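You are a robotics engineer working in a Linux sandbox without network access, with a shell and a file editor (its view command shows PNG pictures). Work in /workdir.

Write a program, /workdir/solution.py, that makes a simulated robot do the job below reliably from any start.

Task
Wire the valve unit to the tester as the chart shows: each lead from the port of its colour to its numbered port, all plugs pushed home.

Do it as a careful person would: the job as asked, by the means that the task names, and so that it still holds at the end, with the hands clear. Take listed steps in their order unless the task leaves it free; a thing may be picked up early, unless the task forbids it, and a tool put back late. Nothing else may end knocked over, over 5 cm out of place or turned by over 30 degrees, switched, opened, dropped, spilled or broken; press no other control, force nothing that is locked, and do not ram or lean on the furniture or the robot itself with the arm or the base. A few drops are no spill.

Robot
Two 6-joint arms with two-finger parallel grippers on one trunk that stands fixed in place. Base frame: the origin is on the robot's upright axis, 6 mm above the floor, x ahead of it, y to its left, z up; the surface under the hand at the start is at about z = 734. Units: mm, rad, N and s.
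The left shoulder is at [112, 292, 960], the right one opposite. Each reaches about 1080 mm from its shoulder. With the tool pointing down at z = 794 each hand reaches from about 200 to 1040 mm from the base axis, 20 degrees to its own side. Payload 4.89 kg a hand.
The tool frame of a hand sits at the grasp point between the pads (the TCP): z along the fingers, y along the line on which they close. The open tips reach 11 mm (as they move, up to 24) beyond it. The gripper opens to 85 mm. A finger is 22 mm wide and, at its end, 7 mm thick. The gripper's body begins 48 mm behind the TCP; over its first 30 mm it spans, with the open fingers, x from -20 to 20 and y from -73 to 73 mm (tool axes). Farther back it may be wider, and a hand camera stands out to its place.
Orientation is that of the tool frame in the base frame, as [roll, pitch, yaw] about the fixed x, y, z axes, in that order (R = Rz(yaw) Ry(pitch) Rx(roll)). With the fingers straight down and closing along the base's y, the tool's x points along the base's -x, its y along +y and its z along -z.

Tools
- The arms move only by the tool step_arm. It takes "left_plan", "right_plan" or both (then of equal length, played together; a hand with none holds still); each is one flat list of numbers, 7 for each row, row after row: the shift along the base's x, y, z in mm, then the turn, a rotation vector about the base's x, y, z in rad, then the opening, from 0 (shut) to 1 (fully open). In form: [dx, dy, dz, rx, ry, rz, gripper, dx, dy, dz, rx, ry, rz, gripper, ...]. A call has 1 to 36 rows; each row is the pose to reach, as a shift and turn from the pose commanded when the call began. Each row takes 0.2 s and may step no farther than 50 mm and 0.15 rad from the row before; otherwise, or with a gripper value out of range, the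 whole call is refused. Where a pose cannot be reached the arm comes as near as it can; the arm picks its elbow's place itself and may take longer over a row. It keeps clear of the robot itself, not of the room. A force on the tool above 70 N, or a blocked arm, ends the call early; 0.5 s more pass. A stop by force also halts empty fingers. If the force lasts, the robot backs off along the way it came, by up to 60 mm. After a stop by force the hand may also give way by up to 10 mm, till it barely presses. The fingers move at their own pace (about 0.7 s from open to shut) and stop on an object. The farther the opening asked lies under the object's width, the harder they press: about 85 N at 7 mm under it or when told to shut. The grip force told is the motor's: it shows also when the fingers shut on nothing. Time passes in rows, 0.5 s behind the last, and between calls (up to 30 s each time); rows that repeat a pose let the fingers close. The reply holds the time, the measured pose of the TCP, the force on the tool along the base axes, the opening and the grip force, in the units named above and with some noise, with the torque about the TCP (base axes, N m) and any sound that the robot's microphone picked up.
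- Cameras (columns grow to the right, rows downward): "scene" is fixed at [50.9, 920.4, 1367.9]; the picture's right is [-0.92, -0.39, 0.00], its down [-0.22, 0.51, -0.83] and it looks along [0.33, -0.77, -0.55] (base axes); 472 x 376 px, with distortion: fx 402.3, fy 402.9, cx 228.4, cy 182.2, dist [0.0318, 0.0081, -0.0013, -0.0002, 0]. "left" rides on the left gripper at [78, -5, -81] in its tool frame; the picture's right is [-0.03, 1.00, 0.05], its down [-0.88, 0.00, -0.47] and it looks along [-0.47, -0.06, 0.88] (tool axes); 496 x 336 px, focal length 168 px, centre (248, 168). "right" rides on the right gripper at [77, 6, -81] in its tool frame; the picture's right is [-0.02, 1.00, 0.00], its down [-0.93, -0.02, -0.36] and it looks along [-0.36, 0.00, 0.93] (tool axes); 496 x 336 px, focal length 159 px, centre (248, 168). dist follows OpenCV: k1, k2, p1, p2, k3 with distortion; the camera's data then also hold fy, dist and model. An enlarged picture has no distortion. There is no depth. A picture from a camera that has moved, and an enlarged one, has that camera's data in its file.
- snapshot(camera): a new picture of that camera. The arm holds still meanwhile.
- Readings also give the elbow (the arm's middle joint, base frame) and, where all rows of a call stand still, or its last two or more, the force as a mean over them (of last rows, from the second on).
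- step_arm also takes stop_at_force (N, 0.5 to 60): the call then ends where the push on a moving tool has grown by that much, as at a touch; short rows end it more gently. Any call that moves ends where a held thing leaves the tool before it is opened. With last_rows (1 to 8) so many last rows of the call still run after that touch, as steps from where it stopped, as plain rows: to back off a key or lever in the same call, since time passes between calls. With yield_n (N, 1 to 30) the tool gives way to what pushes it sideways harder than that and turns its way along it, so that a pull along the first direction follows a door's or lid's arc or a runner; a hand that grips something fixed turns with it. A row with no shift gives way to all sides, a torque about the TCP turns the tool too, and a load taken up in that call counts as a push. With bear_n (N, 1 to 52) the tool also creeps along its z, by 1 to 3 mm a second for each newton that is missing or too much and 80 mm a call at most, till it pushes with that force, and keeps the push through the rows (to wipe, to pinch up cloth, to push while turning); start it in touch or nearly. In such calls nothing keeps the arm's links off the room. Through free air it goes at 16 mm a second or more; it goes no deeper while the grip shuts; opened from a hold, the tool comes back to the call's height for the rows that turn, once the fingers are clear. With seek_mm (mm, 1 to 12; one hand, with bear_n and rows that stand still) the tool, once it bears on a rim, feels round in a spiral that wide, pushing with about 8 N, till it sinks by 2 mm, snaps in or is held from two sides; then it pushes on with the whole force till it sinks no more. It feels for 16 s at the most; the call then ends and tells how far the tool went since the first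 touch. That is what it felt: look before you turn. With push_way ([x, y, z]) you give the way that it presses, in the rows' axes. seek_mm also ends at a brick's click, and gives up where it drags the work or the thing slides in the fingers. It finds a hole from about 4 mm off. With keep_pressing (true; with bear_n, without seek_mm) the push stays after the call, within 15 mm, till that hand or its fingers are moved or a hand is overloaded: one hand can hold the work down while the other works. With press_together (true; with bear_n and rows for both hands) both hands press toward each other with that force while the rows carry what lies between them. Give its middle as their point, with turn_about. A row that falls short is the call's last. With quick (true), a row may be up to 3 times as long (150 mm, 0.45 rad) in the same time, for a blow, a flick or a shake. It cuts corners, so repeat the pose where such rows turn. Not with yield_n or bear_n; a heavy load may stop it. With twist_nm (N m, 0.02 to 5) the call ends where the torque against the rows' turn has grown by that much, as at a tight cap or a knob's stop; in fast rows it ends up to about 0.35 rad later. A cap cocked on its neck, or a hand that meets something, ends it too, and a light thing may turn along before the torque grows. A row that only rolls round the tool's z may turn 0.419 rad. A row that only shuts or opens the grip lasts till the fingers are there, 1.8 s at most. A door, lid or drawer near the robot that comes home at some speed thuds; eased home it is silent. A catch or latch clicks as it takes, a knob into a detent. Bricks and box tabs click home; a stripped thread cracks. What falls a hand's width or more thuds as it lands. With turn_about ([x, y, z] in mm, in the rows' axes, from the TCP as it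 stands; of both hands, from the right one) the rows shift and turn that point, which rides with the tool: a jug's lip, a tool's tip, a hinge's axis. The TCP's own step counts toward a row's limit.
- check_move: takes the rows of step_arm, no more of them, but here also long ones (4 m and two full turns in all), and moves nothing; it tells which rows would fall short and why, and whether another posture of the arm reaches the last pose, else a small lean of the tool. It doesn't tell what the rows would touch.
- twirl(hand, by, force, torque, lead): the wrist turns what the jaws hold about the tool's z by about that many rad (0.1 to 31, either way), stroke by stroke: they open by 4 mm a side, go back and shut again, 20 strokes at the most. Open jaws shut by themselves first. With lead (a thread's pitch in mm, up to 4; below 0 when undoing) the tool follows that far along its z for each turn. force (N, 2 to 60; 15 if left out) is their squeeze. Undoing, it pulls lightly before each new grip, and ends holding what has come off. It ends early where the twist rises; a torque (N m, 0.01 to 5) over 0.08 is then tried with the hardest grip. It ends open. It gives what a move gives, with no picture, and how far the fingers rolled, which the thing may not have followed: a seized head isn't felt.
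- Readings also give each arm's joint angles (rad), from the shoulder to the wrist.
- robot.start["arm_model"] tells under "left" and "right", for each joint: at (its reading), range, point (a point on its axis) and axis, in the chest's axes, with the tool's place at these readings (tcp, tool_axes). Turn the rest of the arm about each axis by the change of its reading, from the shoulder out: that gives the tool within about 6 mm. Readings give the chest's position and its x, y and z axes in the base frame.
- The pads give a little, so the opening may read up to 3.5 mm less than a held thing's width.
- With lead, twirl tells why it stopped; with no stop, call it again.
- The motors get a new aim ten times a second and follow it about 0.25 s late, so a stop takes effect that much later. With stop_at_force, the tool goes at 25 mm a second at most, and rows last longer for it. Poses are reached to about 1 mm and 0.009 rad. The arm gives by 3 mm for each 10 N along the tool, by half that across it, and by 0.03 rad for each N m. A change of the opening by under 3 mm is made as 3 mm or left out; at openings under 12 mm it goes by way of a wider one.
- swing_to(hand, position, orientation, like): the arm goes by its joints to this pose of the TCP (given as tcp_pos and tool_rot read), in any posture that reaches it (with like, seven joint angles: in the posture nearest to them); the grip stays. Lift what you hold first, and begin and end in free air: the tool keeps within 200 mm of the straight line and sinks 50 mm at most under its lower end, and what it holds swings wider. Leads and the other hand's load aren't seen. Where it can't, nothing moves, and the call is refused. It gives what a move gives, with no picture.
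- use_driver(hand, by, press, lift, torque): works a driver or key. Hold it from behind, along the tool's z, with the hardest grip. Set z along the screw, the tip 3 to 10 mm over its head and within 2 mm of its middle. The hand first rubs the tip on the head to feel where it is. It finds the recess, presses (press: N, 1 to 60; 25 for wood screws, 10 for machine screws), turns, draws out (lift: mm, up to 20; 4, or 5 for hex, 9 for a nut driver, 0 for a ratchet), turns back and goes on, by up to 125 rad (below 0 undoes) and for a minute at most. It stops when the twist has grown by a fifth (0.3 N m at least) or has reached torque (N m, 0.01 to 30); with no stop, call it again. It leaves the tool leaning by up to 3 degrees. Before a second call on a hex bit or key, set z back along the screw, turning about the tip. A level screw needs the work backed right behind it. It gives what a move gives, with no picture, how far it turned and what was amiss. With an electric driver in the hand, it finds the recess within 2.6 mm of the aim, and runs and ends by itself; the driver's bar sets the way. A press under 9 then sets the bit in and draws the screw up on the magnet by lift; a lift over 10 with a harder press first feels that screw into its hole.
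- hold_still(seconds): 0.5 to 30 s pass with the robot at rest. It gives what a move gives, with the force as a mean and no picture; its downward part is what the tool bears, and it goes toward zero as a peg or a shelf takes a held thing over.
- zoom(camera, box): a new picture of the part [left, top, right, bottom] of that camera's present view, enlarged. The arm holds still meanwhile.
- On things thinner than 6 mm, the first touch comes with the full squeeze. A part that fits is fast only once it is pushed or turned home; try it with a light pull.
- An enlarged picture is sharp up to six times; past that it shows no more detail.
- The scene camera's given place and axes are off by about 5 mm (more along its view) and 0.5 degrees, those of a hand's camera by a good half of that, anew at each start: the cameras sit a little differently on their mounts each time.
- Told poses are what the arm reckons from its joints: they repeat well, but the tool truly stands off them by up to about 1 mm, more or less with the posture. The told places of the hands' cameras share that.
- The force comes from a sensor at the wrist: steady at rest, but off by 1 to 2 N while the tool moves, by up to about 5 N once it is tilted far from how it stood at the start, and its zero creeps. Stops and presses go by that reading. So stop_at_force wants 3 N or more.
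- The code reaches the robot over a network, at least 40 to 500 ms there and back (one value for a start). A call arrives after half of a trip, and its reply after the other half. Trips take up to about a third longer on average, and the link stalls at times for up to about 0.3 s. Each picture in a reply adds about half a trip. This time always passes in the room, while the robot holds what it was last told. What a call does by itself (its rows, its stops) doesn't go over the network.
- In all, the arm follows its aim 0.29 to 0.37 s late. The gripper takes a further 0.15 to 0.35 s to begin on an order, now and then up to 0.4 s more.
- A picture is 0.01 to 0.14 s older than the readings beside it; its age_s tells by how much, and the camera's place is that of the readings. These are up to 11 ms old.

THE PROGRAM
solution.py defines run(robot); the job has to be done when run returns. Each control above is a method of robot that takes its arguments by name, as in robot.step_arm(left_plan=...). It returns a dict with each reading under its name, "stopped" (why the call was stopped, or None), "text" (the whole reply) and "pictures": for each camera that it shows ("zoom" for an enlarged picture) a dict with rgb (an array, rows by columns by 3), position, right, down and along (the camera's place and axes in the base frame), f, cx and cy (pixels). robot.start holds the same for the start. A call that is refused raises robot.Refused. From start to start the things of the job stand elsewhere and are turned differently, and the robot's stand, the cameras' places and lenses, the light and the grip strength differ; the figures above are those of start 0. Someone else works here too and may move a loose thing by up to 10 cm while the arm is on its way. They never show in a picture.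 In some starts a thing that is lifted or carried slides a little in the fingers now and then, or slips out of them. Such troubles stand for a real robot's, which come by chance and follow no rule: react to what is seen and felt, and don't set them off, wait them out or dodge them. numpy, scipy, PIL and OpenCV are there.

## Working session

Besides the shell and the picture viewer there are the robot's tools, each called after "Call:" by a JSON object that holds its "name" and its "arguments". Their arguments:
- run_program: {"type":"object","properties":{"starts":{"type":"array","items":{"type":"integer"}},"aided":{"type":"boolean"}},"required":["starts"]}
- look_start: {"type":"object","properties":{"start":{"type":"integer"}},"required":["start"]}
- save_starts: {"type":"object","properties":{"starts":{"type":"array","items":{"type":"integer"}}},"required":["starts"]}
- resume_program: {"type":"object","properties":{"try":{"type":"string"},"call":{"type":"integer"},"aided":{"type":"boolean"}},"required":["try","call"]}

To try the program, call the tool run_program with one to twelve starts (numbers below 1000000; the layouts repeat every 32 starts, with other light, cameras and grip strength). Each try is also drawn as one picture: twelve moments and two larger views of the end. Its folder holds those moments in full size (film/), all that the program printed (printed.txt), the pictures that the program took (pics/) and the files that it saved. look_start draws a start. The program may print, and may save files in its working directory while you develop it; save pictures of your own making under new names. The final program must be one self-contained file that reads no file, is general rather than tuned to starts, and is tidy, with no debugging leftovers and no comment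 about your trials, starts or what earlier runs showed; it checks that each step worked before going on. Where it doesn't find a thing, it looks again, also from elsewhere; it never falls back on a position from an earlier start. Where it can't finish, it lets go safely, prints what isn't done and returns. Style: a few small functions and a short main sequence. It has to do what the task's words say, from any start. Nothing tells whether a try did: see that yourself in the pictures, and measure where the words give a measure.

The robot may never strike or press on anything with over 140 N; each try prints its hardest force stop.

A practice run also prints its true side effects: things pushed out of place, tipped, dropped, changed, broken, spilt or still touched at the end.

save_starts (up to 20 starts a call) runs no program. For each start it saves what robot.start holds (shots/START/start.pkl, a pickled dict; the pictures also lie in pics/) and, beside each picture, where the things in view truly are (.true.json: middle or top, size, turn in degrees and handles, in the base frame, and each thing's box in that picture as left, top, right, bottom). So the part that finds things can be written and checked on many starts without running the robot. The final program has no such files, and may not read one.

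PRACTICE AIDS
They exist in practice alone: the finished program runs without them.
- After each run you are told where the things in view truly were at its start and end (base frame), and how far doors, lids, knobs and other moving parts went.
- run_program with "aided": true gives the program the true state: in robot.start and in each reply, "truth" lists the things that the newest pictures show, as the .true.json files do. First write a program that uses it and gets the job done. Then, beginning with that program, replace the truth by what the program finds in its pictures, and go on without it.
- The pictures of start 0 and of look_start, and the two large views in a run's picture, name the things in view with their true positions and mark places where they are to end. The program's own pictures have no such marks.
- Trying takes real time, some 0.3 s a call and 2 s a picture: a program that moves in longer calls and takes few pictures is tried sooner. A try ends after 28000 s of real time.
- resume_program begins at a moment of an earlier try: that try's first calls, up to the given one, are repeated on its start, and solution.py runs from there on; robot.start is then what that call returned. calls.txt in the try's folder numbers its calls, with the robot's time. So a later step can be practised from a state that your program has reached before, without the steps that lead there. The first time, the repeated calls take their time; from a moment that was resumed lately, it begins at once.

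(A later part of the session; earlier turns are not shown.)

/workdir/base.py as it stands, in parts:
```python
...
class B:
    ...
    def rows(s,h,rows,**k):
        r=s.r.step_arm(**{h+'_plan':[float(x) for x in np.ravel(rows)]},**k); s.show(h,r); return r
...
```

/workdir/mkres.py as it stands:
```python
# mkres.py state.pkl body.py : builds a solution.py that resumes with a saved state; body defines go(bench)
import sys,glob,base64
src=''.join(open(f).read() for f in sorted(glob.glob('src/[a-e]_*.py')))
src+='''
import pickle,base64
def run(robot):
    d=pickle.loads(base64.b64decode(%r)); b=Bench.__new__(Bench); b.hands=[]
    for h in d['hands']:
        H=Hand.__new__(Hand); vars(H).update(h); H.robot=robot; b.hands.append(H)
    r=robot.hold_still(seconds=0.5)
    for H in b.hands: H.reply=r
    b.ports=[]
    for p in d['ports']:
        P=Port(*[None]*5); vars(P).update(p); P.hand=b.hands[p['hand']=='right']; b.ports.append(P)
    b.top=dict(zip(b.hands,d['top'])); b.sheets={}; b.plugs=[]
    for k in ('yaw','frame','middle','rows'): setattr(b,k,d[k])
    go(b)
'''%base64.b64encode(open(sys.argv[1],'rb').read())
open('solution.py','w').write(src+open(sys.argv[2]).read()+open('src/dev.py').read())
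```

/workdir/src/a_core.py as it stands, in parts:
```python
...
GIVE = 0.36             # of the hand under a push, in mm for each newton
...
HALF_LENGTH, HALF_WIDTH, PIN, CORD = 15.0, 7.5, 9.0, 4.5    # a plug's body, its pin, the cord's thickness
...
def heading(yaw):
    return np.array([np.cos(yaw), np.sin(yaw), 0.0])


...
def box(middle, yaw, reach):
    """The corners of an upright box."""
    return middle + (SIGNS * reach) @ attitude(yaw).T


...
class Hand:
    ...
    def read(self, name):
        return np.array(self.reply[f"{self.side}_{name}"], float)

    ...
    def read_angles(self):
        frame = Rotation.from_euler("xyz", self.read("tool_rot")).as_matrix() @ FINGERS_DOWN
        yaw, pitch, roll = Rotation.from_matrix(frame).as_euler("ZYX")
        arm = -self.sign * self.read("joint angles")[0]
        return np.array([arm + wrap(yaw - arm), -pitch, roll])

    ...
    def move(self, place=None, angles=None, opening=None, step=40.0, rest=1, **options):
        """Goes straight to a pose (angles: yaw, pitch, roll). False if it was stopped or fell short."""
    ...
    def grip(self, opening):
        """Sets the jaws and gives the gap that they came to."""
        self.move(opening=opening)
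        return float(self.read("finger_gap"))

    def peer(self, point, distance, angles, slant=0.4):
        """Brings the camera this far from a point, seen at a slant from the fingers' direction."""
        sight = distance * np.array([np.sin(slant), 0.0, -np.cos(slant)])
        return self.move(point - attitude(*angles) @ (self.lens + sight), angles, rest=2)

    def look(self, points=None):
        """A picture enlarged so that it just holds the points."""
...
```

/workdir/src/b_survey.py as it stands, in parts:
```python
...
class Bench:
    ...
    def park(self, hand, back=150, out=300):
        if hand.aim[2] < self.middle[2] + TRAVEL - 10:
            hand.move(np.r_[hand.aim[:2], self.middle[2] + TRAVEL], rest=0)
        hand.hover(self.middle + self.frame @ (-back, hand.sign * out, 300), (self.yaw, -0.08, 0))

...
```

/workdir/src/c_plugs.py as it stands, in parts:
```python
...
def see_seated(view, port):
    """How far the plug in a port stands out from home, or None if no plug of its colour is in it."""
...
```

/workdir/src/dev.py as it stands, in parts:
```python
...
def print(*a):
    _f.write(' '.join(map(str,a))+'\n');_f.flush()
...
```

Call:
{"name": "run_program", "arguments": {"starts": [64,65,66,67,68,69,70,71,72,73,74,75]}}

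```text
start 64: the program ran to its end; ended at 760 s after 424 calls; force stops 0; side effects: none; picture: runs/018_start64/film.png
truly, at the start (base frame, mm): red test lead middle [407.0, 281.0, 738.0]; red test plug middle [463.0, 587.0, 742.0], turned -85.0 degrees; red test plug middle [432.0, -6.0, 742.0], turned -40.0 degrees; blue test lead middle [262.0, 122.0, 740.0]; blue test plug middle [233.0, 408.0, 742.0], turned 32.0 degrees; blue test plug middle [285.0, -150.0, 742.0], turned -135.0 degrees; yellow test lead middle [316.0, 97.0, 737.0]; yellow test plug middle [310.0, 410.0, 742.0], turned -135.0 degrees; yellow test plug middle [318.0, -216.0, 742.0], turned -42.0 degrees; green test lead middle [437.0, 174.0, 737.0]; green test plug middle [323.0, 466.0, 742.0], turned -100.0 degrees; green test plug middle [508.0, -131.0, 742.0], turned 36.0 degrees; purple test lead middle [340.0, 149.0, 740.0]; purple test plug middle [265.0, 426.0, 742.0], turned -107.0 degrees; purple test plug middle [341.0, -142.0, 742.0], turned 64.0 degrees; lead chart middle [814.0, 110.0, 885.0], turned -87.0 degrees
truly, at the end (base frame, mm): red test lead middle [375.0, 212.0, 759.0]; red test plug middle [502.0, 405.0, 790.0], turned -42.0 degrees; red test plug middle [512.0, 115.0, 790.0], turned 155.0 degrees; blue test lead middle [355.0, 179.0, 756.0]; blue test plug middle [506.0, 305.0, 790.0], turned 23.0 degrees; blue test plug middle [514.0, 65.0, 790.0], turned 124.0 degrees; yellow test lead middle [393.0, 228.0, 755.0]; yellow test plug middle [500.0, 455.0, 790.0], turned -147.0 degrees; yellow test plug middle [516.0, 16.0, 790.0], turned 151.0 degrees; green test lead middle [428.0, 142.0, 756.0]; green test plug middle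 [507.0, 256.0, 790.0], turned 108.0 degrees; green test plug middle [518.0, -34.0, 790.0], turned -88.0 degrees; purple test lead middle [398.0, 134.0, 755.0]; purple test plug middle [504.0, 355.0, 790.0], turned 3.0 degrees; purple test plug middle [520.0, -84.0, 790.0], turned 120.0 degrees

start 65: the program ran to its end; ended at 762 s after 358 calls; force stops 0; side effects: none; picture: runs/018_start65/film.png
truly, at the start (base frame, mm): red test lead middle [790.0, 157.0, 749.0]; red test plug middle [876.0, 445.0, 754.0], turned -62.0 degrees; red test plug middle [801.0, -146.0, 754.0], turned -7.0 degrees; blue test lead middle [630.0, 153.0, 750.0]; blue test plug middle [742.0, 421.0, 754.0], turned -91.0 degrees; blue test plug middle [529.0, -132.0, 754.0], turned 142.0 degrees; yellow test lead middle [731.0, 50.0, 750.0]; yellow test plug middle [795.0, 338.0, 754.0], turned -74.0 degrees; yellow test plug middle [733.0, -251.0, 754.0], turned -57.0 degrees; green test lead middle [658.0, 5.0, 749.0]; green test plug middle [731.0, 300.0, 754.0], turned -108.0 degrees; green test plug middle [644.0, -303.0, 754.0], turned -86.0 degrees; purple test lead middle [608.0, 89.0, 749.0]; purple test plug middle [628.0, 379.0, 754.0], turned -123.0 degrees; purple test plug middle [594.0, -208.0, 754.0], turned -42.0 degrees
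truly, at the end (base frame, mm): red test lead middle [712.0, 145.0, 763.0]; red test plug middle [853.0, 292.0, 803.0], turned -159.0 degrees; red test plug middle [830.0, 3.0, 802.0], turned 147.0 degrees; blue test lead middle [693.0, 113.0, 769.0]; blue test plug middle [845.0, 192.0, 802.0], turned 31.0 degrees; blue test plug middle [827.0, -47.0, 803.0], turned 153.0 degrees; yellow test lead middle [726.0, 132.0, 769.0]; yellow test plug middle [856.0, 342.0, 803.0], turned 173.0 degrees; yellow test plug middle [822.0, -97.0, 802.0], turned 148.0 degrees; green test lead middle [686.0, -3.0, 767.0]; green test plug middle [841.0, 143.0, 802.0], turned 10.0 degrees; green test plug middle [819.0, -147.0, 803.0], turned 81.0 degrees; purple test lead middle [714.0, 33.0, 777.0]; purple test plug middle [849.0, 242.0, 802.0], turned -11.0 degrees; purple test plug middle [815.0, -196.0, 803.0], turned 22.0 degrees

start 66: the program ran to its end; ended at 641 s after 359 calls; force stops 0; side effects: none; picture: runs/018_start66/film.png
truly, at the start (base frame, mm): red test lead middle [442.0, 78.0, 746.0]; red test plug middle [500.0, 382.0, 750.0], turned -156.0 degrees; red test plug middle [347.0, -215.0, 750.0], turned 119.0 degrees; blue test lead middle [405.0, -144.0, 745.0]; blue test plug middle [397.0, 163.0, 750.0], turned -62.0 degrees; blue test plug middle [437.0, -438.0, 750.0], turned -57.0 degrees; yellow test lead middle [481.0, -78.0, 745.0]; yellow test plug middle [557.0, 223.0, 750.0], turned 141.0 degrees; yellow test plug middle [496.0, -386.0, 750.0], turned -11.0 degrees; green test lead middle [433.0, 8.0, 745.0]; green test plug middle [431.0, 323.0, 750.0], turned -127.0 degrees; green test plug middle [438.0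, -306.0, 750.0], turned -43.0 degrees; purple test lead middle [333.0, -2.0, 745.0]; purple test plug middle [306.0, 295.0, 750.0], turned -135.0 degrees; purple test plug middle [258.0, -300.0, 750.0], turned -59.0 degrees; lead chart middle [834.0, -48.0, 907.0], turned -85.0 degrees
truly, at the end (base frame, mm): red test lead middle [440.0, 91.0, 763.0]; red test plug middle [571.0, 218.0, 799.0], turned -128.0 degrees; red test plug middle [559.0, -72.0, 798.0], turned 96.0 degrees; blue test lead middle [410.0, -20.0, 764.0]; blue test plug middle [567.0, 118.0, 798.0], turned 73.0 degrees; blue test plug middle [557.0, -122.0, 798.0], turned 155.0 degrees; yellow test lead middle [449.0, 51.0, 764.0]; yellow test plug middle [573.0, 268.0, 798.0], turned 2.0 degrees; yellow test plug middle [555.0, -171.0, 798.0], turned 171.0 degrees; green test lead middle [421.0, -50.0, 762.0]; green test plug middle [565.0, 68.0, 798.0], turned 65.0 degrees; green test plug middle [553.0, -221.0, 798.0], turned -92.0 degrees; purple test lead middle [443.0, -43.0, 767.0]; purple test plug middle [569.0, 168.0, 798.0], turned 69.0 degrees; purple test plug middle [550.0, -271.0, 799.0], turned -19.0 degrees

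start 67: the program ran to its end; ended at 644 s after 342 calls; force stops 0; side effects: none; picture: runs/018_start67/film.png
truly, at the start (base frame, mm): red test lead middle [583.0, -17.0, 747.0]; red test plug middle [579.0, 280.0, 750.0], turned -97.0 degrees; red test plug middle [565.0, -304.0, 750.0], turned -103.0 degrees; blue test lead middle [493.0, 154.0, 745.0]; blue test plug middle [520.0, 463.0, 750.0], turned -73.0 degrees; blue test plug middle [366.0, -116.0, 750.0], turned -147.0 degrees; yellow test lead middle [645.0, 124.0, 745.0]; yellow test plug middle [667.0, 417.0, 751.0], turned 14.0 degrees; yellow test plug middle [613.0, -176.0, 750.0], turned 115.0 degrees; green test lead middle [557.0, -39.0, 745.0]; green test plug middle [618.0, 263.0, 750.0], turned -123.0 degrees; green test plug middle [501.0, -334.0, 750.0], turned -78.0 degrees; purple test lead middle [430.0, 98.0, 745.0]; purple test plug middle [469.0, 395.0, 750.0], turned -167.0 degrees; purple test plug middle [387.0, -210.0, 750.0], turned -93.0 degrees
truly, at the end (base frame, mm): red test lead middle [576.0, 103.0, 766.0]; red test plug middle [670.0, 276.0, 798.0], turned -68.0 degrees; red test plug middle [655.0, -14.0, 798.0], turned 87.0 degrees; blue test lead middle [506.0, 72.0, 764.0]; blue test plug middle [665.0, 176.0, 798.0], turned -45.0 degrees; blue test plug middle [652.0, -63.0, 798.0], turned 150.0 degrees; yellow test lead middle [566.0, 115.0, 760.0]; yellow test plug middle [673.0, 326.0, 799.0], turned -179.0 degrees; yellow test plug middle [649.0, -113.0, 798.0], turned -153.0 degrees; green test lead middle [555.0, -22.0, 761.0]; green test plug middle [662.0, 126.0, 798.0], turned 86.0 degrees; green test plug middle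 [647.0, -163.0, 798.0], turned 176.0 degrees; purple test lead middle [540.0, 11.0, 765.0]; purple test plug middle [667.0, 226.0, 798.0], turned -6.0 degrees; purple test plug middle [644.0, -213.0, 798.0], turned 88.0 degrees

start 68: the program ran to its end; ended at 678 s after 351 calls; force stops 0; side effects: none; picture: runs/018_start68/film.png
truly, at the start (base frame, mm): red test lead middle [478.0, 17.0, 750.0]; red test plug middle [498.0, 324.0, 752.0], turned -106.0 degrees; red test plug middle [418.0, -280.0, 752.0], turned -97.0 degrees; blue test lead middle [402.0, 65.0, 749.0]; blue test plug middle [347.0, 374.0, 752.0], turned -82.0 degrees; blue test plug middle [461.0, -244.0, 752.0], turned -80.0 degrees; yellow test lead middle [582.0, 47.0, 750.0]; yellow test plug middle [571.0, 353.0, 752.0], turned -110.0 degrees; yellow test plug middle [636.0, -254.0, 752.0], turned -106.0 degrees; green test lead middle [567.0, 146.0, 747.0]; green test plug middle [559.0, 453.0, 752.0], turned 49.0 degrees; green test plug middle [541.0, -157.0, 752.0], turned -77.0 degrees; purple test lead middle [436.0, 157.0, 748.0]; purple test plug middle [383.0, 429.0, 752.0], turned -145.0 degrees; purple test plug middle [398.0, -121.0, 752.0], turned -22.0 degrees
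truly, at the end (base frame, mm): red test lead middle [490.0, 174.0, 768.0]; red test plug middle [617.0, 366.0, 800.0], turned 26.0 degrees; red test plug middle [631.0, 76.0, 800.0], turned 103.0 degrees; blue test lead middle [474.0, 155.0, 765.0]; blue test plug middle [622.0, 266.0, 800.0], turned 3.0 degrees; blue test plug middle [633.0, 26.0, 800.0], turned 145.0 degrees; yellow test lead middle [527.0, 168.0, 769.0]; yellow test plug middle [615.0, 416.0, 800.0], turned -87.0 degrees; yellow test plug middle [635.0, -24.0, 800.0], turned 152.0 degrees; green test lead middle [499.0, 110.0, 764.0]; green test plug middle [624.0, 216.0, 800.0], turned -4.0 degrees; green test plug middle [638.0, -74.0, 800.0], turned -174.0 degrees; purple test lead middle [521.0, 106.0, 763.0]; purple test plug middle [619.0, 316.0, 800.0], turned -163.0 degrees; purple test plug middle [640.0, -124.0, 800.0], turned 179.0 degrees

start 69: the program ran to its end; ended at 638 s after 341 calls; force stops 0; side effects: none; picture: runs/018_start69/film.png
truly, at the start (base frame, mm): red test lead middle [558.0, 72.0, 745.0]; red test plug middle [560.0, 371.0, 748.0], turned -59.0 degrees; red test plug middle [609.0, -231.0, 748.0], turned -159.0 degrees; blue test lead middle [418.0, 58.0, 744.0]; blue test plug middle [408.0, 350.0, 748.0], turned -89.0 degrees; blue test plug middle [463.0, -244.0, 748.0], turned -47.0 degrees; yellow test lead middle [578.0, 157.0, 745.0]; yellow test plug middle [620.0, 469.0, 748.0], turned 178.0 degrees; yellow test plug middle [548.0, -156.0, 748.0], turned 110.0 degrees; green test lead middle [485.0, 204.0, 744.0]; green test plug middle [482.0, 482.0, 748.0], turned -96.0 degrees; green test plug middle [488.0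, -90.0, 748.0], turned -69.0 degrees; purple test lead middle [336.0, 81.0, 741.0]; purple test plug middle [345.0, 368.0, 748.0], turned -122.0 degrees; purple test plug middle [360.0, -179.0, 748.0], turned 144.0 degrees; lead chart middle [912.0, 68.0, 896.0], turned -92.0 degrees
truly, at the end (base frame, mm): red test lead middle [496.0, 175.0, 764.0]; red test plug middle [624.0, 368.0, 797.0], turned -89.0 degrees; red test plug middle [628.0, 78.0, 797.0], turned 97.0 degrees; blue test lead middle [473.0, 143.0, 761.0]; blue test plug middle [625.0, 268.0, 797.0], turned 0.0 degrees; blue test plug middle [628.0, 28.0, 797.0], turned 170.0 degrees; yellow test lead middle [511.0, 196.0, 762.0]; yellow test plug middle [624.0, 418.0, 797.0], turned 143.0 degrees; yellow test plug middle [629.0, -22.0, 797.0], turned 136.0 degrees; green test lead middle [501.0, 119.0, 762.0]; green test plug middle [626.0, 218.0, 797.0], turned 41.0 degrees; green test plug middle [629.0, -72.0, 797.0], turned -145.0 degrees; purple test lead middle [511.0, 104.0, 771.0]; purple test plug middle [625.0, 318.0, 797.0], turned 84.0 degrees; purple test plug middle [630.0, -122.0, 797.0], turned -7.0 degrees

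start 70: the program ran to its end; ended at 578 s after 324 calls; force stops 0; side effects: none; picture: runs/018_start70/film.png
truly, at the start (base frame, mm): red test lead middle [769.0, 6.0, 738.0]; red test plug middle [750.0, 290.0, 741.0], turned -78.0 degrees; red test plug middle [791.0, -284.0, 741.0], turned -73.0 degrees; blue test lead middle [678.0, 176.0, 738.0]; blue test plug middle [725.0, 482.0, 741.0], turned -149.0 degrees; blue test plug middle [647.0, -132.0, 741.0], turned -99.0 degrees; yellow test lead middle [856.0, 92.0, 737.0]; yellow test plug middle [792.0, 380.0, 741.0], turned 171.0 degrees; yellow test plug middle [879.0, -214.0, 741.0], turned -44.0 degrees; green test lead middle [714.0, 67.0, 737.0]; green test plug middle [683.0, 380.0, 742.0], turned -82.0 degrees; green test plug middle [746.0, -246.0, 741.0], turned -41.0 degrees; purple test lead middle [604.0, -23.0, 735.0]; purple test plug middle [625.0, 258.0, 741.0], turned -21.0 degrees; purple test plug middle [609.0, -291.0, 741.0], turned 152.0 degrees
truly, at the end (base frame, mm): red test lead middle [768.0, 85.0, 758.0]; red test plug middle [843.0, 310.0, 790.0], turned -78.0 degrees; red test plug middle [868.0, 21.0, 790.0], turned 87.0 degrees; blue test lead middle [718.0, 118.0, 756.0]; blue test plug middle [851.0, 210.0, 790.0], turned 36.0 degrees; blue test plug middle [873.0, -29.0, 790.0], turned -85.0 degrees; yellow test lead middle [755.0, 123.0, 750.0]; yellow test plug middle [838.0, 359.0, 790.0], turned 15.0 degrees; yellow test plug middle [877.0, -79.0, 790.0], turned -170.0 degrees; green test lead middle [726.0, 40.0, 754.0]; green test plug middle [856.0, 160.0, 790.0], turned 4.0 degrees; green test plug middle [882.0, -128.0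, 790.0], turned -147.0 degrees; purple test lead middle [747.0, 26.0, 761.0]; purple test plug middle [847.0, 260.0, 790.0], turned 26.0 degrees; purple test plug middle [886.0, -178.0, 790.0], turned -179.0 degrees

start 71: the program ran to its end; ended at 700 s after 366 calls; force stops 0; side effects: none; picture: runs/018_start71/film.png
truly, at the start (base frame, mm): red test lead middle [456.0, 114.0, 735.0]; red test plug middle [399.0, 416.0, 740.0], turned -69.0 degrees; red test plug middle [389.0, -170.0, 740.0], turned -112.0 degrees; blue test lead middle [355.0, 197.0, 735.0]; blue test plug middle [302.0, 490.0, 740.0], turned -79.0 degrees; blue test plug middle [376.0, -93.0, 740.0], turned -100.0 degrees; yellow test lead middle [502.0, 11.0, 735.0]; yellow test plug middle [533.0, 292.0, 740.0], turned -94.0 degrees; yellow test plug middle [464.0, -284.0, 740.0], turned -74.0 degrees; green test lead middle [393.0, -2.0, 737.0]; green test plug middle [373.0, 292.0, 740.0], turned -94.0 degrees; green test plug middle [441.0, -303.0, 740.0], turned -166.0 degrees; purple test lead middle [294.0, 116.0, 735.0]; purple test plug middle [287.0, 402.0, 740.0], turned -95.0 degrees; purple test plug middle [334.0, -146.0, 740.0], turned -45.0 degrees; lead chart middle [808.0, -54.0, 896.0], turned -103.0 degrees
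truly, at the end (base frame, mm): red test lead middle [467.0, 133.0, 752.0]; red test plug middle [578.0, 286.0, 788.0], turned -12.0 degrees; red test plug middle [563.0, -3.0, 788.0], turned 87.0 degrees; blue test lead middle [411.0, 83.0, 754.0]; blue test plug middle [573.0, 187.0, 788.0], turned -39.0 degrees; blue test plug middle [561.0, -53.0, 788.0], turned 162.0 degrees; yellow test lead middle [463.0, 125.0, 753.0]; yellow test plug middle [581.0, 336.0, 788.0], turned -19.0 degrees; yellow test plug middle [558.0, -103.0, 788.0], turned -152.0 degrees; green test lead middle [428.0, 8.0, 751.0]; green test plug middle [570.0, 137.0, 788.0], turned -17.0 degrees; green test plug middle [555.0, -153.0, 788.0], turned -141.0 degrees; purple test lead middle [449.0, 24.0, 756.0]; purple test plug middle [576.0, 236.0, 788.0], turned -26.0 degrees; purple test plug middle [552.0, -203.0, 788.0], turned -176.0 degrees

start 72: the program ran to its end; ended at 558 s after 306 calls; force stops 0; side effects: none; picture: runs/018_start72/film.png
truly, at the start (base frame, mm): red test lead middle [812.0, 161.0, 739.0]; red test plug middle [888.0, 431.0, 743.0], turned -155.0 degrees; red test plug middle [733.0, -123.0, 743.0], turned -167.0 degrees; blue test lead middle [579.0, -19.0, 738.0]; blue test plug middle [596.0, 268.0, 743.0], turned -79.0 degrees; blue test plug middle [580.0, -313.0, 743.0], turned -78.0 degrees; yellow test lead middle [769.0, 18.0, 741.0]; yellow test plug middle [790.0, 300.0, 743.0], turned -71.0 degrees; yellow test plug middle [762.0, -269.0, 743.0], turned -140.0 degrees; green test lead middle [707.0, 58.0, 738.0]; green test plug middle [737.0, 355.0, 747.0], turned 6.0 degrees; green test plug middle [718.0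, -206.0, 743.0], turned -107.0 degrees; purple test lead middle [625.0, 171.0, 740.0]; purple test plug middle [769.0, 417.0, 744.0], turned 161.0 degrees; purple test plug middle [577.0, -104.0, 743.0], turned -2.0 degrees
truly, at the end (base frame, mm): red test lead middle [721.0, 187.0, 753.0]; red test plug middle [857.0, 288.0, 791.0], turned 74.0 degrees; red test plug middle [829.0, 0.0, 791.0], turned 174.0 degrees; blue test lead middle [681.0, 74.0, 757.0]; blue test plug middle [848.0, 189.0, 791.0], turned -16.0 degrees; blue test plug middle [824.0, -50.0, 791.0], turned 179.0 degrees; yellow test lead middle [739.0, 126.0, 752.0]; yellow test plug middle [862.0, 338.0, 791.0], turned -26.0 degrees; yellow test plug middle [819.0, -100.0, 791.0], turned -164.0 degrees; green test lead middle [684.0, 30.0, 753.0]; green test plug middle [843.0, 139.0, 791.0], turned -64.0 degrees; green test plug middle [814.0, -150.0, 791.0], turned -126.0 degrees; purple test lead middle [728.0, 40.0, 761.0]; purple test plug middle [852.0, 239.0, 791.0], turned -11.0 degrees; purple test plug middle [810.0, -199.0, 791.0], turned 167.0 degrees

start 73: the program ran to its end; ended at 1003 s after 412 calls; force stops 0; side effects: none; picture: runs/018_start73/film.png
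truly, at the start (base frame, mm): red test lead middle [535.0, 203.0, 744.0]; red test plug middle [528.0, 513.0, 748.0], turned -35.0 degrees; red test plug middle [503.0, -102.0, 748.0], turned 177.0 degrees; blue test lead middle [319.0, 267.0, 743.0]; blue test plug middle [293.0, 556.0, 748.0], turned -128.0 degrees; blue test plug middle [358.0, -30.0, 748.0], turned -62.0 degrees; yellow test lead middle [493.0, 248.0, 744.0]; yellow test plug middle [475.0, 560.0, 748.0], turned -125.0 degrees; yellow test plug middle [537.0, -53.0, 749.0], turned -67.0 degrees; green test lead middle [435.0, 124.0, 744.0]; green test plug middle [459.0, 433.0, 748.0], turned -148.0 degrees; green test plug middle [383.0, -186.0, 748.0], turned -16.0 degrees; purple test lead middle [449.0, 158.0, 744.0]; purple test plug middle [364.0, 417.0, 748.0], turned -96.0 degrees; purple test plug middle [470.0, -135.0, 748.0], turned -66.0 degrees
truly, at the end (base frame, mm): red test lead middle [474.0, 265.0, 762.0]; red test plug middle [572.0, 454.0, 797.0], turned -19.0 degrees; red test plug middle [605.0, 165.0, 797.0], turned 96.0 degrees; blue test lead middle [443.0, 221.0, 763.0]; blue test plug middle [584.0, 354.0, 797.0], turned 41.0 degrees; blue test plug middle [610.0, 116.0, 797.0], turned -164.0 degrees; yellow test lead middle [486.0, 266.0, 760.0]; yellow test plug middle [568.0, 503.0, 797.0], turned -22.0 degrees; yellow test plug middle [616.0, 66.0, 797.0], turned 141.0 degrees; green test lead middle [465.0, 144.0, 762.0]; green test plug middle [590.0, 305.0, 797.0], turned 24.0 degrees; green test plug middle [620.0, 16.0, 797.0], turned 94.0 degrees; purple test lead middle [487.0, 175.0, 763.0]; purple test plug middle [579.0, 404.0, 797.0], turned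 -26.0 degrees; purple test plug middle [627.0, -33.0, 797.0], turned 124.0 degrees

start 74: the program ran to its end; ended at 759 s after 360 calls; force stops 0; side effects: none; picture: runs/018_start74/film.png
truly, at the start (base frame, mm): red test lead middle [533.0, 87.0, 751.0]; red test plug middle [452.0, 385.0, 755.0], turned -62.0 degrees; red test plug middle [613.0, -212.0, 755.0], turned -74.0 degrees; blue test lead middle [366.0, -34.0, 751.0]; blue test plug middle [439.0, 236.0, 755.0], turned -59.0 degrees; blue test plug middle [429.0, -303.0, 755.0], turned -100.0 degrees; yellow test lead middle [564.0, -3.0, 751.0]; yellow test plug middle [527.0, 300.0, 755.0], turned -110.0 degrees; yellow test plug middle [600.0, -307.0, 755.0], turned -37.0 degrees; green test lead middle [529.0, 61.0, 751.0]; green test plug middle [495.0, 362.0, 755.0], turned -98.0 degrees; green test plug middle [569.0, -242.0, 755.0], turned -94.0 degrees; purple test lead middle [399.0, 88.0, 751.0]; purple test plug middle [341.0, 371.0, 755.0], turned -31.0 degrees; purple test plug middle [435.0, -208.0, 755.0], turned -56.0 degrees
truly, at the end (base frame, mm): red test lead middle [493.0, 147.0, 788.0]; red test plug middle [568.0, 307.0, 803.0], turned 12.0 degrees; red test plug middle [599.0, 18.0, 803.0], turned 141.0 degrees; blue test lead middle [448.0, 64.0, 770.0]; blue test plug middle [578.0, 207.0, 803.0], turned -84.0 degrees; blue test plug middle [604.0, -31.0, 803.0], turned 9.0 degrees; yellow test lead middle [492.0, 103.0, 769.0]; yellow test plug middle [563.0, 356.0, 803.0], turned -83.0 degrees; yellow test plug middle [609.0, -81.0, 803.0], turned -171.0 degrees; green test lead middle [504.0, 71.0, 771.0]; green test plug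 middle [584.0, 158.0, 803.0], turned 88.0 degrees; green test plug middle [615.0, -131.0, 803.0], turned -84.0 degrees; purple test lead middle [486.0, 43.0, 777.0]; purple test plug middle [573.0, 257.0, 803.0], turned -179.0 degrees; purple test plug middle [620.0, -181.0, 803.0], turned -127.0 degrees

start 75: the program ran to its end; ended at 697 s after 387 calls; force stops 0; side effects: none; picture: runs/018_start75/film.png
truly, at the start (base frame, mm): red test lead middle [638.0, 135.0, 751.0]; red test plug middle [692.0, 425.0, 756.0], turned -56.0 degrees; red test plug middle [586.0, -158.0, 756.0], turned -175.0 degrees; blue test lead middle [450.0, 174.0, 751.0]; blue test plug middle [499.0, -119.0, 756.0], turned -71.0 degrees; yellow test lead middle [677.0, -43.0, 753.0]; yellow test plug middle [685.0, 248.0, 756.0], turned -132.0 degrees; yellow test plug middle [707.0, -337.0, 756.0], turned -14.0 degrees; green test lead middle [648.0, 23.0, 753.0]; green test plug middle [553.0, 302.0, 756.0], turned -33.0 degrees; green test plug middle [729.0, -271.0, 756.0], turned -61.0 degrees; purple test lead middle [532.0, -17.0, 751.0]; purple test plug middle [497.0, 295.0, 756.0], turned -159.0 degrees; purple test plug middle [570.0, -330.0, 756.0], turned -32.0 degrees
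truly, at the end (base frame, mm): red test lead middle [576.0, 169.0, 766.0]; red test plug middle [695.0, 310.0, 804.0], turned 15.0 degrees; red test plug middle [723.0, 21.0, 804.0], turned -165.0 degrees; blue test lead middle [561.0, 81.0, 770.0]; blue test plug middle [705.0, 210.0, 804.0], turned -5.0 degrees; blue test plug middle [728.0, -29.0, 804.0], turned -161.0 degrees; yellow test lead middle [612.0, 110.0, 771.0]; yellow test plug middle [690.0, 359.0, 804.0], turned -84.0 degrees; yellow test plug middle [733.0, -79.0, 804.0], turned 167.0 degrees; green test lead middle [608.0, 57.0, 772.0]; green test plug middle [710.0, 161.0, 804.0], turned 80.0 degrees; green test plug middle [738.0, -128.0, 804.0], turned -175.0 degrees; purple test lead middle [606.0, 33.0, 768.0]; purple test plug middle [700.0, 260.0, 805.0], turned 170.0 degrees; purple test plug middle [742.0, -178.0, 804.0], turned -171.0 degrees
```

```bash
cd /workdir && python3 lg.py runs/018_start* | cut -c1-420
```

```text
### runs/018_start64 
ok:vr24 
 v green #88 [-25. -310.] grasp cost 26 [-1.4 -0.3 0.] 23.0 5 False; gap 15.3; draw out [-84. -319.]
ok:tr24 
 t green #130 [-182. 282.] grasp cost 14 [2.06 0.3 0.] 25.0 -3 False; gap 14.7; draw out [-137. 279.]
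ok:tg24 ok:vg24 ok:vb24 
 t blue #223 [-290. 246.] grasp cost 19 [0.94 -0.6 0.] 25.0 -3 False; gap 14.7; draw out [-142. 219.]
ok:tb24 
 t purple #265 [-245. 249.] grasp cost 19 [2.09 0.6 0.] 25.0 -3 False; gap 15.3; draw out [-140. 206.]
ok:tp24 
 v purple #307 [-196. -329.] grasp cost 23 [-1.64 0. 0.] 23.0 -15 False; gap 14.7; draw out [-168. -285.]
ok:vp24 ok:vy24 
 t yellow #373 [-202. 225.] grasp cost 19 [1.64 0.6 0.] 25.0 -3 False; gap 14.7; draw out [-145. 204.]
ok:ty24 All five leads are wired as the chart shows.
 inspect x1 last: -0.8/0.59 -0.8/0.50 -0.5/0.47 -0.5/0.52 -0.2/0.42 -0.8/0.50 -0.5/0.50 -0.5/0.52 -0.2/0.49 -0.2/0.47

### runs/018_start65 

 v red #64 [-27. -215.] grasp cost 32 [-1.43 0.3 0.25] 21.0 -7 False; gap 16.5; draw out [-93. -156.]

 t yellow #82 [-59. 263.] grasp cost 26 [1.33 0. -0.25] 21.0 -3 False; gap 16.8; draw out [-106. 263.]
ok:vr48 ok:vy48 ok:tg36 ok:tr36 ok:ty48 ok:tb36 ok:vg48 ok:tp48 ok:vp48 ok:vb36 All five leads are wired as the chart shows.
 inspect x1 last: -0.8/0.49 -0.8/0.40 -0.5/0.41 -0.8/0.40 -0.5/0.37 0.2/0.51 -0.0/0.51 0.2/0.59 -0.0/0.46 -0.0/0.54

### runs/018_start66 

 t yellow #64 [-29. 220.] grasp cost 36 [1.22 0.6 -0.25] 21.0 -7 False; gap 15.7; draw out [-90. 193.]
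ok:vy24 ok:ty24 ok:tg24 ok:vg24 ok:vr24 ok:tr24 ok:vb24 
 t blue #250 [-185. 155.] grasp cost 73 [1.29 0. -0.25] 21.0 -15 False; grasp cost 0 [-0.04 0. 0.] 0 0 False; slide [-15.5 78.48 0.] [0.26 0.22 -0.26]
ok:tb24 ok:tp24 
 v purple #315 [-301. -304.] grasp cost 14 [-1.75 0.3 0.] 25.0 -3 False; gap 15.0; draw out [-239. -258.]
ok:vp24 All five leads are wired as the chart shows.
 inspect x1 last: -0.8/0.51 -0.8/0.51 -0.8/0.54 -0.8/0.51 -0.8/0.47 -0.5/0.52 -0.5/0.52 -0.0/0.57 -0.2/0.51 -0.2/0.51

### runs/018_start67 

 t green #64 [-61. 198.] grasp cost 26 [1.47 0. -0.25] 21.0 -3 False; gap 15.6; draw out [-141. 177.]

 v yellow #82 [-38. -229.] grasp cost 17 [-2.3 -0.3 0.] 25.0 5 False; gap 15.2; draw out [-141. -137.]
ok:vr24 ok:vy24 ok:tg24 ok:tr24 ok:ty24 ok:vg24 ok:tb24 ok:vb24 ok:tp24 ok:vp24 All five leads are wired as the chart shows.
 inspect x1 last: -1.0/0.53 -0.8/0.49 -0.5/0.54 -0.8/0.51 -0.8/0.45 -0.5/0.53 -0.5/0.51 -0.8/0.54 -0.5/0.51 -1.0/0.46

### runs/018_start68 

 t green #64 [-64. 305.] grasp cost 14 [1.75 -0.3 0.] 25.0 -3 False; gap 15.2; draw out [-90. 276.]

 t yellow #82 [-58. 203.] grasp cost 25 [1.47 0.6 0.] 25.0 -15 False; gap 15.2; draw out [-198. 98.]
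ok:tg36 ok:vg36 ok:vy36 ok:vb36 ok:tb36 ok:vr36 ok:tr36 ok:ty24 ok:tp48 ok:vp24 All five leads are wired as the chart shows.
 inspect x1 last: -0.2/0.50 -0.2/0.44 -0.0/0.49 -0.0/0.54 -0.0/0.46 -0.8/0.54 -0.5/0.56 -0.5/0.64 -0.5/0.50 -0.5/0.48

### runs/018_start69 
ok:vy24 
 t yellow #88 [-11. 305.] grasp cost 36 [1.47 -0.3 -0.25] 21.0 15 False; gap 16.0; draw out [-89. 324.]; FAIL: the lead caught or slipped on the way.
ok:vr24 ok:tr36 
 t yellow #153 [-7. 313.] grasp cost 24 [1.5 -0.3 0.] 25.0 10 False; gap 15.3; draw out [-84. 329.]
ok:tg24 ok:vg24 ok:ty24 ok:vb24 ok:tb24 ok:tp24 ok:vp24 All five leads are wired as the chart shows.
 inspect x1 last: -0.8/0.53 -0.2/0.54 -0.8/0.47 -0.2/0.55 -0.2/0.46 -0.5/0.52 -0.2/0.50 -0.5/0.52 -0.8/0.48 -0.8/0.49

### runs/018_start70 

 v yellow #64 [-20. -299.] grasp cost 36 [-1.43 -0.3 0.] 21.0 15 False; gap 15.7; draw out [-114. -229.]
ok:ty24 ok:vy24 ok:tg24 ok:vg24 ok:vr24 ok:tr24 ok:tb24 ok:vb24 ok:vp24 ok:tp24 All five leads are wired as the chart shows.
 inspect x1 last: -0.0/0.55 -0.2/0.55 -0.2/0.59 -0.0/0.51 -0.5/0.47 -0.2/0.55 0.2/0.58 -0.0/0.59 -0.2/0.61 -0.0/0.51

### runs/018_start71 
ok:ty36 ok:vy48 ok:vr36 ok:vg36 ok:tg24 ok:tr36 
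 t purple #214 [-308. 315.] grasp cost 32 [1.5 0.6 0.] 23.0 -15 False; gap 15.2; draw out [-230. 267.]

 t purple #237 [-229. 289.] grasp cost -2 [1.54 0. 0.] 25.0 -3 True; gap 15.2; held [2.87 -0.37 -17.79] off [0.29 -0.37 -0.66 -0.] 0.84; push 24 1.8 ; held [3.64 -0.43 -18.25] off [0.68 -0.43 -0.06 0.01] 0.85; push 24 3.0 ; push 36 10.7 snap
ok:vp36 ok:vb36 
 t blue #320 [-295. 388.] grasp cost 19 [1.71 -0.6 0.] 25.0 -3 False; gap 14.9; draw out [-241. 415.]
ok:tb36 All five leads are wired as the chart shows.
 inspect x1 last: -0.5/0.55 -0.5/0.44 -0.5/0.45 -0.5/0.50 -0.5/0.39 -0.8/0.51 -0.5/0.53 -0.5/0.58 -0.2/0.50 -0.0/0.42

### runs/018_start72 
ok:vr24 ok:vy24 ok:vg24 
 t green #136 [-136. 269.] grasp cost -1 [1.26 0. 0.] 25.0 -7 True; gap 15.1; held [6.49 0.18 -15.66] off [1.92 0.26 -3.89 0.11] 0.76; push 24 9.3 snap
ok:ty24 ok:tr24 ok:tp24 ok:vp24 ok:vb24 ok:tb24 All five leads are wired as the chart shows.
 inspect x1 last: -1.0/0.52 -1.0/0.47 -0.8/0.49 -0.5/0.48 -0.8/0.40 -0.2/0.51 -0.2/0.55 -0.2/0.54 -0.0/0.47 -0.5/0.50

### runs/018_start73 

 t red #64 [-48. 279.] grasp cost 26 [1.68 0. -0.25] 21.0 -3 False; gap 16.8; draw out [-151. 277.]

 v yellow #82 [-104. -274.] grasp cost -2 [-1.19 0. 0.] 25.0 -3 True; gap 14.9; held [3.12 0.14 -18.72] off [0.18 0.14 -0.1 -0.02] 0.82; push 24 2.1 ; held [3. 0.17 -18.45] off [0.27 0.19 -0.44 -0.03] 0.82; push 24 5.3 ; push 36 7.4 ; push 48 10.0 snap
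ok:vr48 ok:tg48 ok:ty48 ok:tr36 ok:tp36 ok:vp48 
 t blue #270 [-282. 349.] grasp cost 14 [0.87 0. 0.] 25.0 10 False; gap 14.9; draw out [-223. 352.]
ok:tb36 ok:vb48 
 v green #339 [-265. -377.] grasp cost -2 [-1.71 0. 0.] 25.0 -3 True; gap 14.9; held [2.78 0.08 -18.14] off [-0.33 0.07 0.18 -0.] 0.79; push 24 1.0 ; held [2.88 0.07 -18.06] off [-0.17 0.07 0.08 -0.] 0.8; push 24 1.5 ; push 36 1.9 ; held [2.83 0.15 -18.34] off [-0.43 0.13 0.43 -0.] 0.81; push 24 1.8 ; push 36 1.6 ; FAIL: the plug did not go home.
ok:vg36 All five leads are wired as the chart shows.
 inspect x1 last: -0.5/0.56 0.8/0.49 -0.5/0.54 -0.5/0.54 -0.2/0.46 -0.0/0.53 0.2/0.52 0.2/0.55 1.0/0.53 -0.0/0.47

### runs/018_start74 

 v red #64 [-17. -295.] grasp cost 36 [-1.43 -0.3 0.25] 21.0 15 False; gap 16.1; draw out [-120. -309.]

 t yellow #82 [-49. 214.] grasp cost 26 [1.88 0. -0.25] 21.0 -3 False; gap 16.4; draw out [-200. 191.]
ok:tg48 ok:vg36 ok:vr36 ok:tr24 ok:vy36 ok:ty36 ok:tb36 ok:tp36 ok:vp36 
 v blue #325 [-218. -365.] grasp cost -2 [-1.12 0. 0.] 25.0 -3 True; gap 15.1; held [2.54 -0.02 -18.89] off [-0.69 -0.01 0.37 -0.] 0.78; push 24 1.7 ; held [2.85 0.25 -18.82] off [-0.33 0.25 0.28 0.01] 0.8; push 24 6.0 ; push 36 10.0 snap
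All five leads are wired as the chart shows.
 inspect x1 last: -0.2/0.41 -0.2/0.46 -0.2/0.43 -0.2/0.50 -0.5/0.39 -0.2/0.48 -0.2/0.48 0.2/0.52 -0.2/0.44 -0.2/0.41

### runs/018_start75 

 t yellow #64 [-25. 153.] grasp cost 33 [1.26 0.3 -0.25] 21.0 -11 False; gap 16.5; draw out [-157. 139.]
ok:tg36 ok:vr36 
 t red #132 [-5. 331.] grasp cost 20 [1.05 -0.3 0.] 25.0 15 False; gap 14.7; draw out [-39. 390.]
ok:vg36 ok:tr36 ok:vy36 ok:ty36 ok:tb24 ok:vb36 ok:vp36 
 t purple #324 [-210. 213.] grasp cost 14 [1.78 0. 0.] 25.0 10 False; gap 14.7; draw out [-166. 175.]

 t purple #342 [-167. 173.] grasp cost 15 [1.61 0. 0.] 25.0 15 False; gap 15.3; draw out [-209. 195.]

 t purple #360 [-209. 176.] grasp cost 7 [1.71 0. 0.] 23.0 -3 True; gap 15.3; held [3.57 -0.16 -18.86] off [3.24 0.02 -4.52 0.13] 0.77; push 24 7.1 ; push 36 11.1 snap
All five leads are wired as the chart shows.
 inspect x1 last: -0.5/0.53 -0.2/0.48 -0.5/0.44 -0.5/0.51 -0.2/0.41 -0.2/0.53 0.2/0.54 0.2/0.60 0.2/0.54 -0.0/0.57
```

```bash
cd /workdir && awk '/== next t red/{n++} n==2&&/held/{c=9;n++} c&&c--' runs/018_start73/log.txt | cut -c1-130; awk '/== next v green/{f=1} f' runs/018_start73/log.txt | sed -n '18,75p' | grep -v zoom | sed 's/stopped in row.*; the/STOP/' | cut -c1-210
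```

```text
held [  2.39   0.13 -19.51] off [-1.07  0.11  0.76  0.  ] 0.83
  #208 F10 475.7 l [544.5, 451.0, 840.3] [-3.14, 0.016, -3.032] [0.5, 0.2, -0.1] 14.9 97.3  
  #209 F10 478.1 l [548.8, 451.2, 815.6] [-3.14, 0.016, -3.032] [0.7, -0.2, 0.3] 14.9 97.6  
  #210 F24 482.1 l [562.1, 452.4, 815.2] [3.141, 0.009, -3.032] [-0.6, 0.3, -1.1] 14.9 97.7 stopped in row 16 (left hand): the for
push 24 5.2 
  #211 F36 485.2 l [566.0, 453.0, 815.4] [-3.136, 0.0, -3.031] [5.0, 0.2, 0.2] 14.9 97.4 stopped in row 10 (left hand): the force 
push 36 9.1 snap
  #212 F 486.7 l [566.0, 453.0, 815.4] [-3.136, 0.002, -3.031] [5.5, 0.2, 1.1] 14.9 97.5  
  #213 F 489.1 l [566.0, 453.0, 815.4] [-3.136, 0.002, -3.031] [0.4, 0.1, 0.0] 27.7 0.3  
  #353 F10 829.2 r [592.5, 12.7, 839.2] [3.136, 0.022, -3.033] [-0.8, -0.2, -0.6] 14.9 97.9  
  #354 F10 831.6 r [596.1, 13.7, 814.3] [3.136, 0.022, -3.033] [-1.1, 0.1, -0.5] 14.9 97.4  
  #355 F24 835.3 r [605.2, 14.7, 813.7] [-3.142, 0.009, -3.032] [-3.2, 0.2, 0.1] 14.9 97.6 STOP 
push 24 1.0 
  #356 F 838.5 r [590.6, 13.8, 815.6] [-3.141, 0.021, -3.031] [-0.4, 0.5, -0.5] 14.9 96.9  
  #357 F10 841.1 r [584.5, 12.3, 845.5] [-3.141, 0.021, -3.031] [-1.4, 0.6, -0.9] 14.9 97.5  
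  #358 F 842.8 r [564.0, 10.8, 845.7] [-3.141, 0.021, -3.031] [-0.8, 0.7, -0.1] 14.9 97.7  
held [  2.88   0.07 -18.06] off [-0.17  0.07  0.08 -0.  ] 0.8
  #360 F10 846.8 r [593.0, 13.1, 839.0] [3.138, 0.03, -3.032] [-1.8, -0.2, -0.6] 14.9 97.3  
  #361 F10 849.2 r [600.8, 14.2, 815.3] [3.138, 0.03, -3.032] [-0.4, 0.7, 0.3] 14.9 97.8  
  #362 F 867.3 r [605.3, 14.3, 813.4] [-3.102, 0.012, -3.026] [-12.2, 1.7, 10.2] 14.9 97.8  {'the right tool went since the first touch': '[-0.1, -0.6, -1.1]'}
  #363 F24 869.8 r [605.6, 14.5, 813.9] [-3.098, -0.005, -3.03] [-4.2, -0.9, 3.1] 14.9 98.0 STOP  
push 24 1.5 
  #364 F36 872.8 r [606.0, 14.5, 814.3] [-3.114, -0.023, -3.032] [-5.6, -1.7, 3.2] 14.9 97.7 STOP 
push 36 1.9 
  #365 F 876.0 r [589.9, 12.3, 813.0] [-3.114, -0.021, -3.03] [-0.6, 0.3, -0.9] 14.9 97.9  
  #366 F10 878.6 r [584.0, 12.3, 844.3] [-3.114, -0.021, -3.03] [-0.9, 0.4, -1.0] 14.9 97.6  
  #367 F 880.4 r [564.6, 10.1, 844.2] [-3.114, -0.021, -3.03] [-0.5, 0.5, -0.8] 14.9 97.8  
held [  2.83   0.15 -18.34] off [-0.43  0.13  0.43 -0.  ] 0.81
  #369 F10 884.4 r [592.2, 13.3, 839.1] [3.14, 0.023, -3.03] [-1.5, 0.1, 0.1] 14.9 97.9  
  #370 F10 886.8 r [600.2, 14.2, 814.6] [3.14, 0.023, -3.03] [-0.9, 0.0, -0.2] 14.9 97.3  
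  #371 F 904.9 r [605.7, 14.7, 814.0] [-3.107, -0.007, -3.033] [-10.1, -2.3, 5.0] 14.9 98.1  {'the right tool went since the first touch': '[0.4, -0.4, 0.0]'}
  #372 F24 907.4 r [606.0, 14.9, 814.3] [-3.105, -0.017, -3.037] [-5.3, -1.7, 3.1] 14.9 98.1 STOP  
push 24 1.8 
  #373 F36 910.1 r [605.8, 14.8, 814.1] [-3.115, -0.01, -3.039] [-4.3, -1.5, 3.5] 14.9 97.4 STOP  
push 36 1.6 
  #374 F 913.3 r [589.9, 12.1, 813.1] [-3.115, -0.01, -3.037] [-0.8, 0.8, -1.1] 14.9 97.3  
  #375 F10 915.9 r [583.9, 12.3, 844.4] [-3.115, -0.01, -3.037] [-0.5, 0.7, -1.0] 14.9 98.3  
The green plug for the valve unit needs another go: the plug did not go home.
  #376 F10 921.4 r [487.6, -33.5, 844.0] [-3.14, 0.003, -3.037] [-0.7, 0.5, -0.5] 14.9 98.2  
  #377 F4 926.8 r [487.6, -33.5, 767.4] [-3.14, 0.003, -3.037] [-0.5, 0.7, 0.3] 14.9 97.4  
  #378 F 928.8 r [487.6, -33.5, 767.4] [-3.14, 0.003, -3.037] [-0.7, 0.7, 0.2] 27.7 0.5  
  #379 F 930.3 r [487.7, -33.5, 817.6] [-3.14, 0.003, -3.037] [-0.6, 0.5, -0.6] 27.1 0.0  
  #380 F 931.9 r [487.4, -33.8, 880.1] [-3.14, 0.003, -3.037] [-1.1, 0.5, -1.2] 27.1 0.1  
  #381 F 934.4 r [492.1, -78.2, 1040.1] [-3.14, -0.082, -3.03] [-0.8, 0.5, -0.9] 85.1 0.0  
  #382 F 936.1 l [425.8, 517.8, 1040.7] [3.14, -0.077, -3.033] [0.2, 0.1, 0.2] 84.8 0.1  
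  #383 F 937.9 r [492.2, -78.2, 1040.0] [-3.14, -0.082, -3.03] [-0.5, 0.7, -0.8] 85.1 0.0  
== next v green #385 [-147. -255.] g(-146,-254|0.98)
  #386 F 942.2 r [530.2, -30.0, 881.0] [3.135, -0.002, -3.07] [-1.0, 0.9, -0.5] 85.1 0.0  
  #388 check_move every row is in reach
grasp cost 3 [0.1 0.  0. ] 25.0 -7 True
  #389 F 945.7 r [483.7, -33.4, 882.7] [3.14, 0.003, -3.037] [-0.8, 0.4, 0.0] 25.7 0.5  
  #390 F 947.7 r [484.2, -33.5, 797.3] [3.14, 0.002, -3.037] [-0.4, 0.3, -0.1] 25.7 0.2  
  #391 F6 951.2 r [484.3, -33.3, 767.7] [3.14, 0.002, -3.037] [-0.8, 0.2, -0.2] 25.7 0.2  
  #392 F 953.3 r [484.5, -33.2, 767.0] [3.14, 0.002, -3.037] [-0.9, 0.7, -0.3] 14.9 97.7  
gap 14.9
  #393 F10 955.9 r [484.1, -33.4, 797.1] [-3.14, -0.005, -3.037] [-0.6, 0.9, -0.9] 14.9 97.5  
  #394 F10 959.1 r [483.5, -33.6, 845.8] [-3.14, -0.005, -3.037] [-0.3, 0.7, -0.8] 14.9 97.4  
  #395 F10 963.2 r [538.9, 7.9, 845.2] [3.14, 0.002, -3.037] [-1.3, 0.1, -0.8] 14.9 98.1  
  #396 F10 965.6 r [563.9, 10.3, 845.2] [3.14, 0.002, -3.037] [-1.3, 0.4, -1.0] 14.9 97.6  
  #397 F 967.3 r [563.9, 10.3, 845.2] [3.14, 0.002, -3.037] [-1.4, 0.6, -0.8] 14.9 98.0  
held [  6.79   0.09 -18.29] off [-0.04  0.1  -0.28 -0.  ] 0.79
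```

```bash
cd /workdir && ls runs/018_start73/state*.pkl | tr '\n' ' '; cat > body.py <<'E'

def go(bench):
    port = bench.ports[1]; hand = port.hand; way = heading(port.yaw)
    hand.aim, hand.angles, hand.opening = hand.read('tcp_pos'), hand.read_angles(), 0
    p0 = hand.aim.copy()
    for force in (12, 24, 36):
        hand.move(p0 + (3 + GIVE * force) * way, step=1.6, stop_at_force=force)
        print('more', force, (hand.read('tcp_pos') - p0) @ way, hand.read('ft_force'), hand.heard)
    hand.grip(27)
    bench.park(hand)
    row = bench.rows['tester']; yaw = port.yaw; port.home = True
    hand.peer(row[2] - HALF_LENGTH * heading(yaw), 190, (yaw, 0, 0), slant=0.05)
    view = hand.look(box(row[2] - HALF_LENGTH * heading(yaw), yaw, (50, 125, 0)))
    for p in bench.ports[:5]: see_seated(view, p)
E
grep '== next t red' runs/018_start73/log.txt | cut -c1-30; python3 mkres.py $(ls runs/018_start73/state19*.pkl) body.py
```

```text
runs/018_start73/state116.pkl runs/018_start73/state142.pkl runs/018_start73/state168.pkl runs/018_start73/state194.pkl runs/018_start73/state219.pkl runs/018_start73/state244.pkl runs/018_start73/state270.pkl runs/018_start73/state288.pkl runs/018_start73/state313.pkl runs/018_start73/state339.pkl runs/018_start73/state385.pkl runs/018_start73/state64.pkl runs/018_start73/state82.pkl == next t red #64 [-48. 279.] 
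== next t red #194 [-168.  350
```

Call:
{"name": "resume_program", "arguments": {"try": "018_start73", "call": 211}}

```text
start 73: the program ran to its end; ended at 505 s after 9 calls; force stops 0; side effects: none; picture: runs/019_start73/film.png
truly, at the start (base frame, mm): red test lead middle [535.0, 203.0, 744.0]; red test plug middle [528.0, 513.0, 748.0], turned -35.0 degrees; red test plug middle [503.0, -102.0, 748.0], turned 177.0 degrees; blue test lead middle [319.0, 267.0, 743.0]; blue test plug middle [293.0, 556.0, 748.0], turned -128.0 degrees; blue test plug middle [358.0, -30.0, 748.0], turned -62.0 degrees; yellow test lead middle [493.0, 248.0, 744.0]; yellow test plug middle [475.0, 560.0, 748.0], turned -125.0 degrees; yellow test plug middle [537.0, -53.0, 749.0], turned -67.0 degrees; green test lead middle [435.0, 124.0, 744.0]; green test plug middle [459.0, 433.0, 748.0], turned -148.0 degrees; green test plug middle [383.0, -186.0, 748.0], turned -16.0 degrees; purple test lead middle [449.0, 158.0, 744.0]; purple test plug middle [364.0, 417.0, 748.0], turned -96.0 degrees; purple test plug middle [470.0, -135.0, 748.0], turned -66.0 degrees
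truly, at the end (base frame, mm): red test lead middle [479.0, 265.0, 763.0]; red test plug middle [573.0, 454.0, 797.0], turned -163.0 degrees; red test plug middle [605.0, 165.0, 797.0], turned 96.0 degrees; blue test lead middle [319.0, 267.0, 743.0]; blue test plug middle [293.0, 556.0, 748.0], turned -128.0 degrees; blue test plug middle [358.0, -30.0, 748.0], turned -62.0 degrees; yellow test lead middle [488.0, 266.0, 761.0]; yellow test plug middle [568.0, 503.0, 797.0], turned -172.0 degrees; yellow test plug middle [616.0, 66.0, 797.0], turned 140.0 degrees; green test lead middle [443.0, 126.0, 751.0]; green test plug middle [590.0, 305.0, 797.0], turned -167.0 degrees; green test plug middle [387.0, -170.0, 748.0], turned -165.0 degrees; purple test lead middle [434.0, 160.0, 744.0]; purple test plug middle [351.0, 441.0, 748.0], turned -116.0 degrees; purple test plug middle [470.0, -136.0, 748.0], turned -68.0 degrees; lead chart middle [888.0, 218.0, 897.0], turned -85.0 degrees
```

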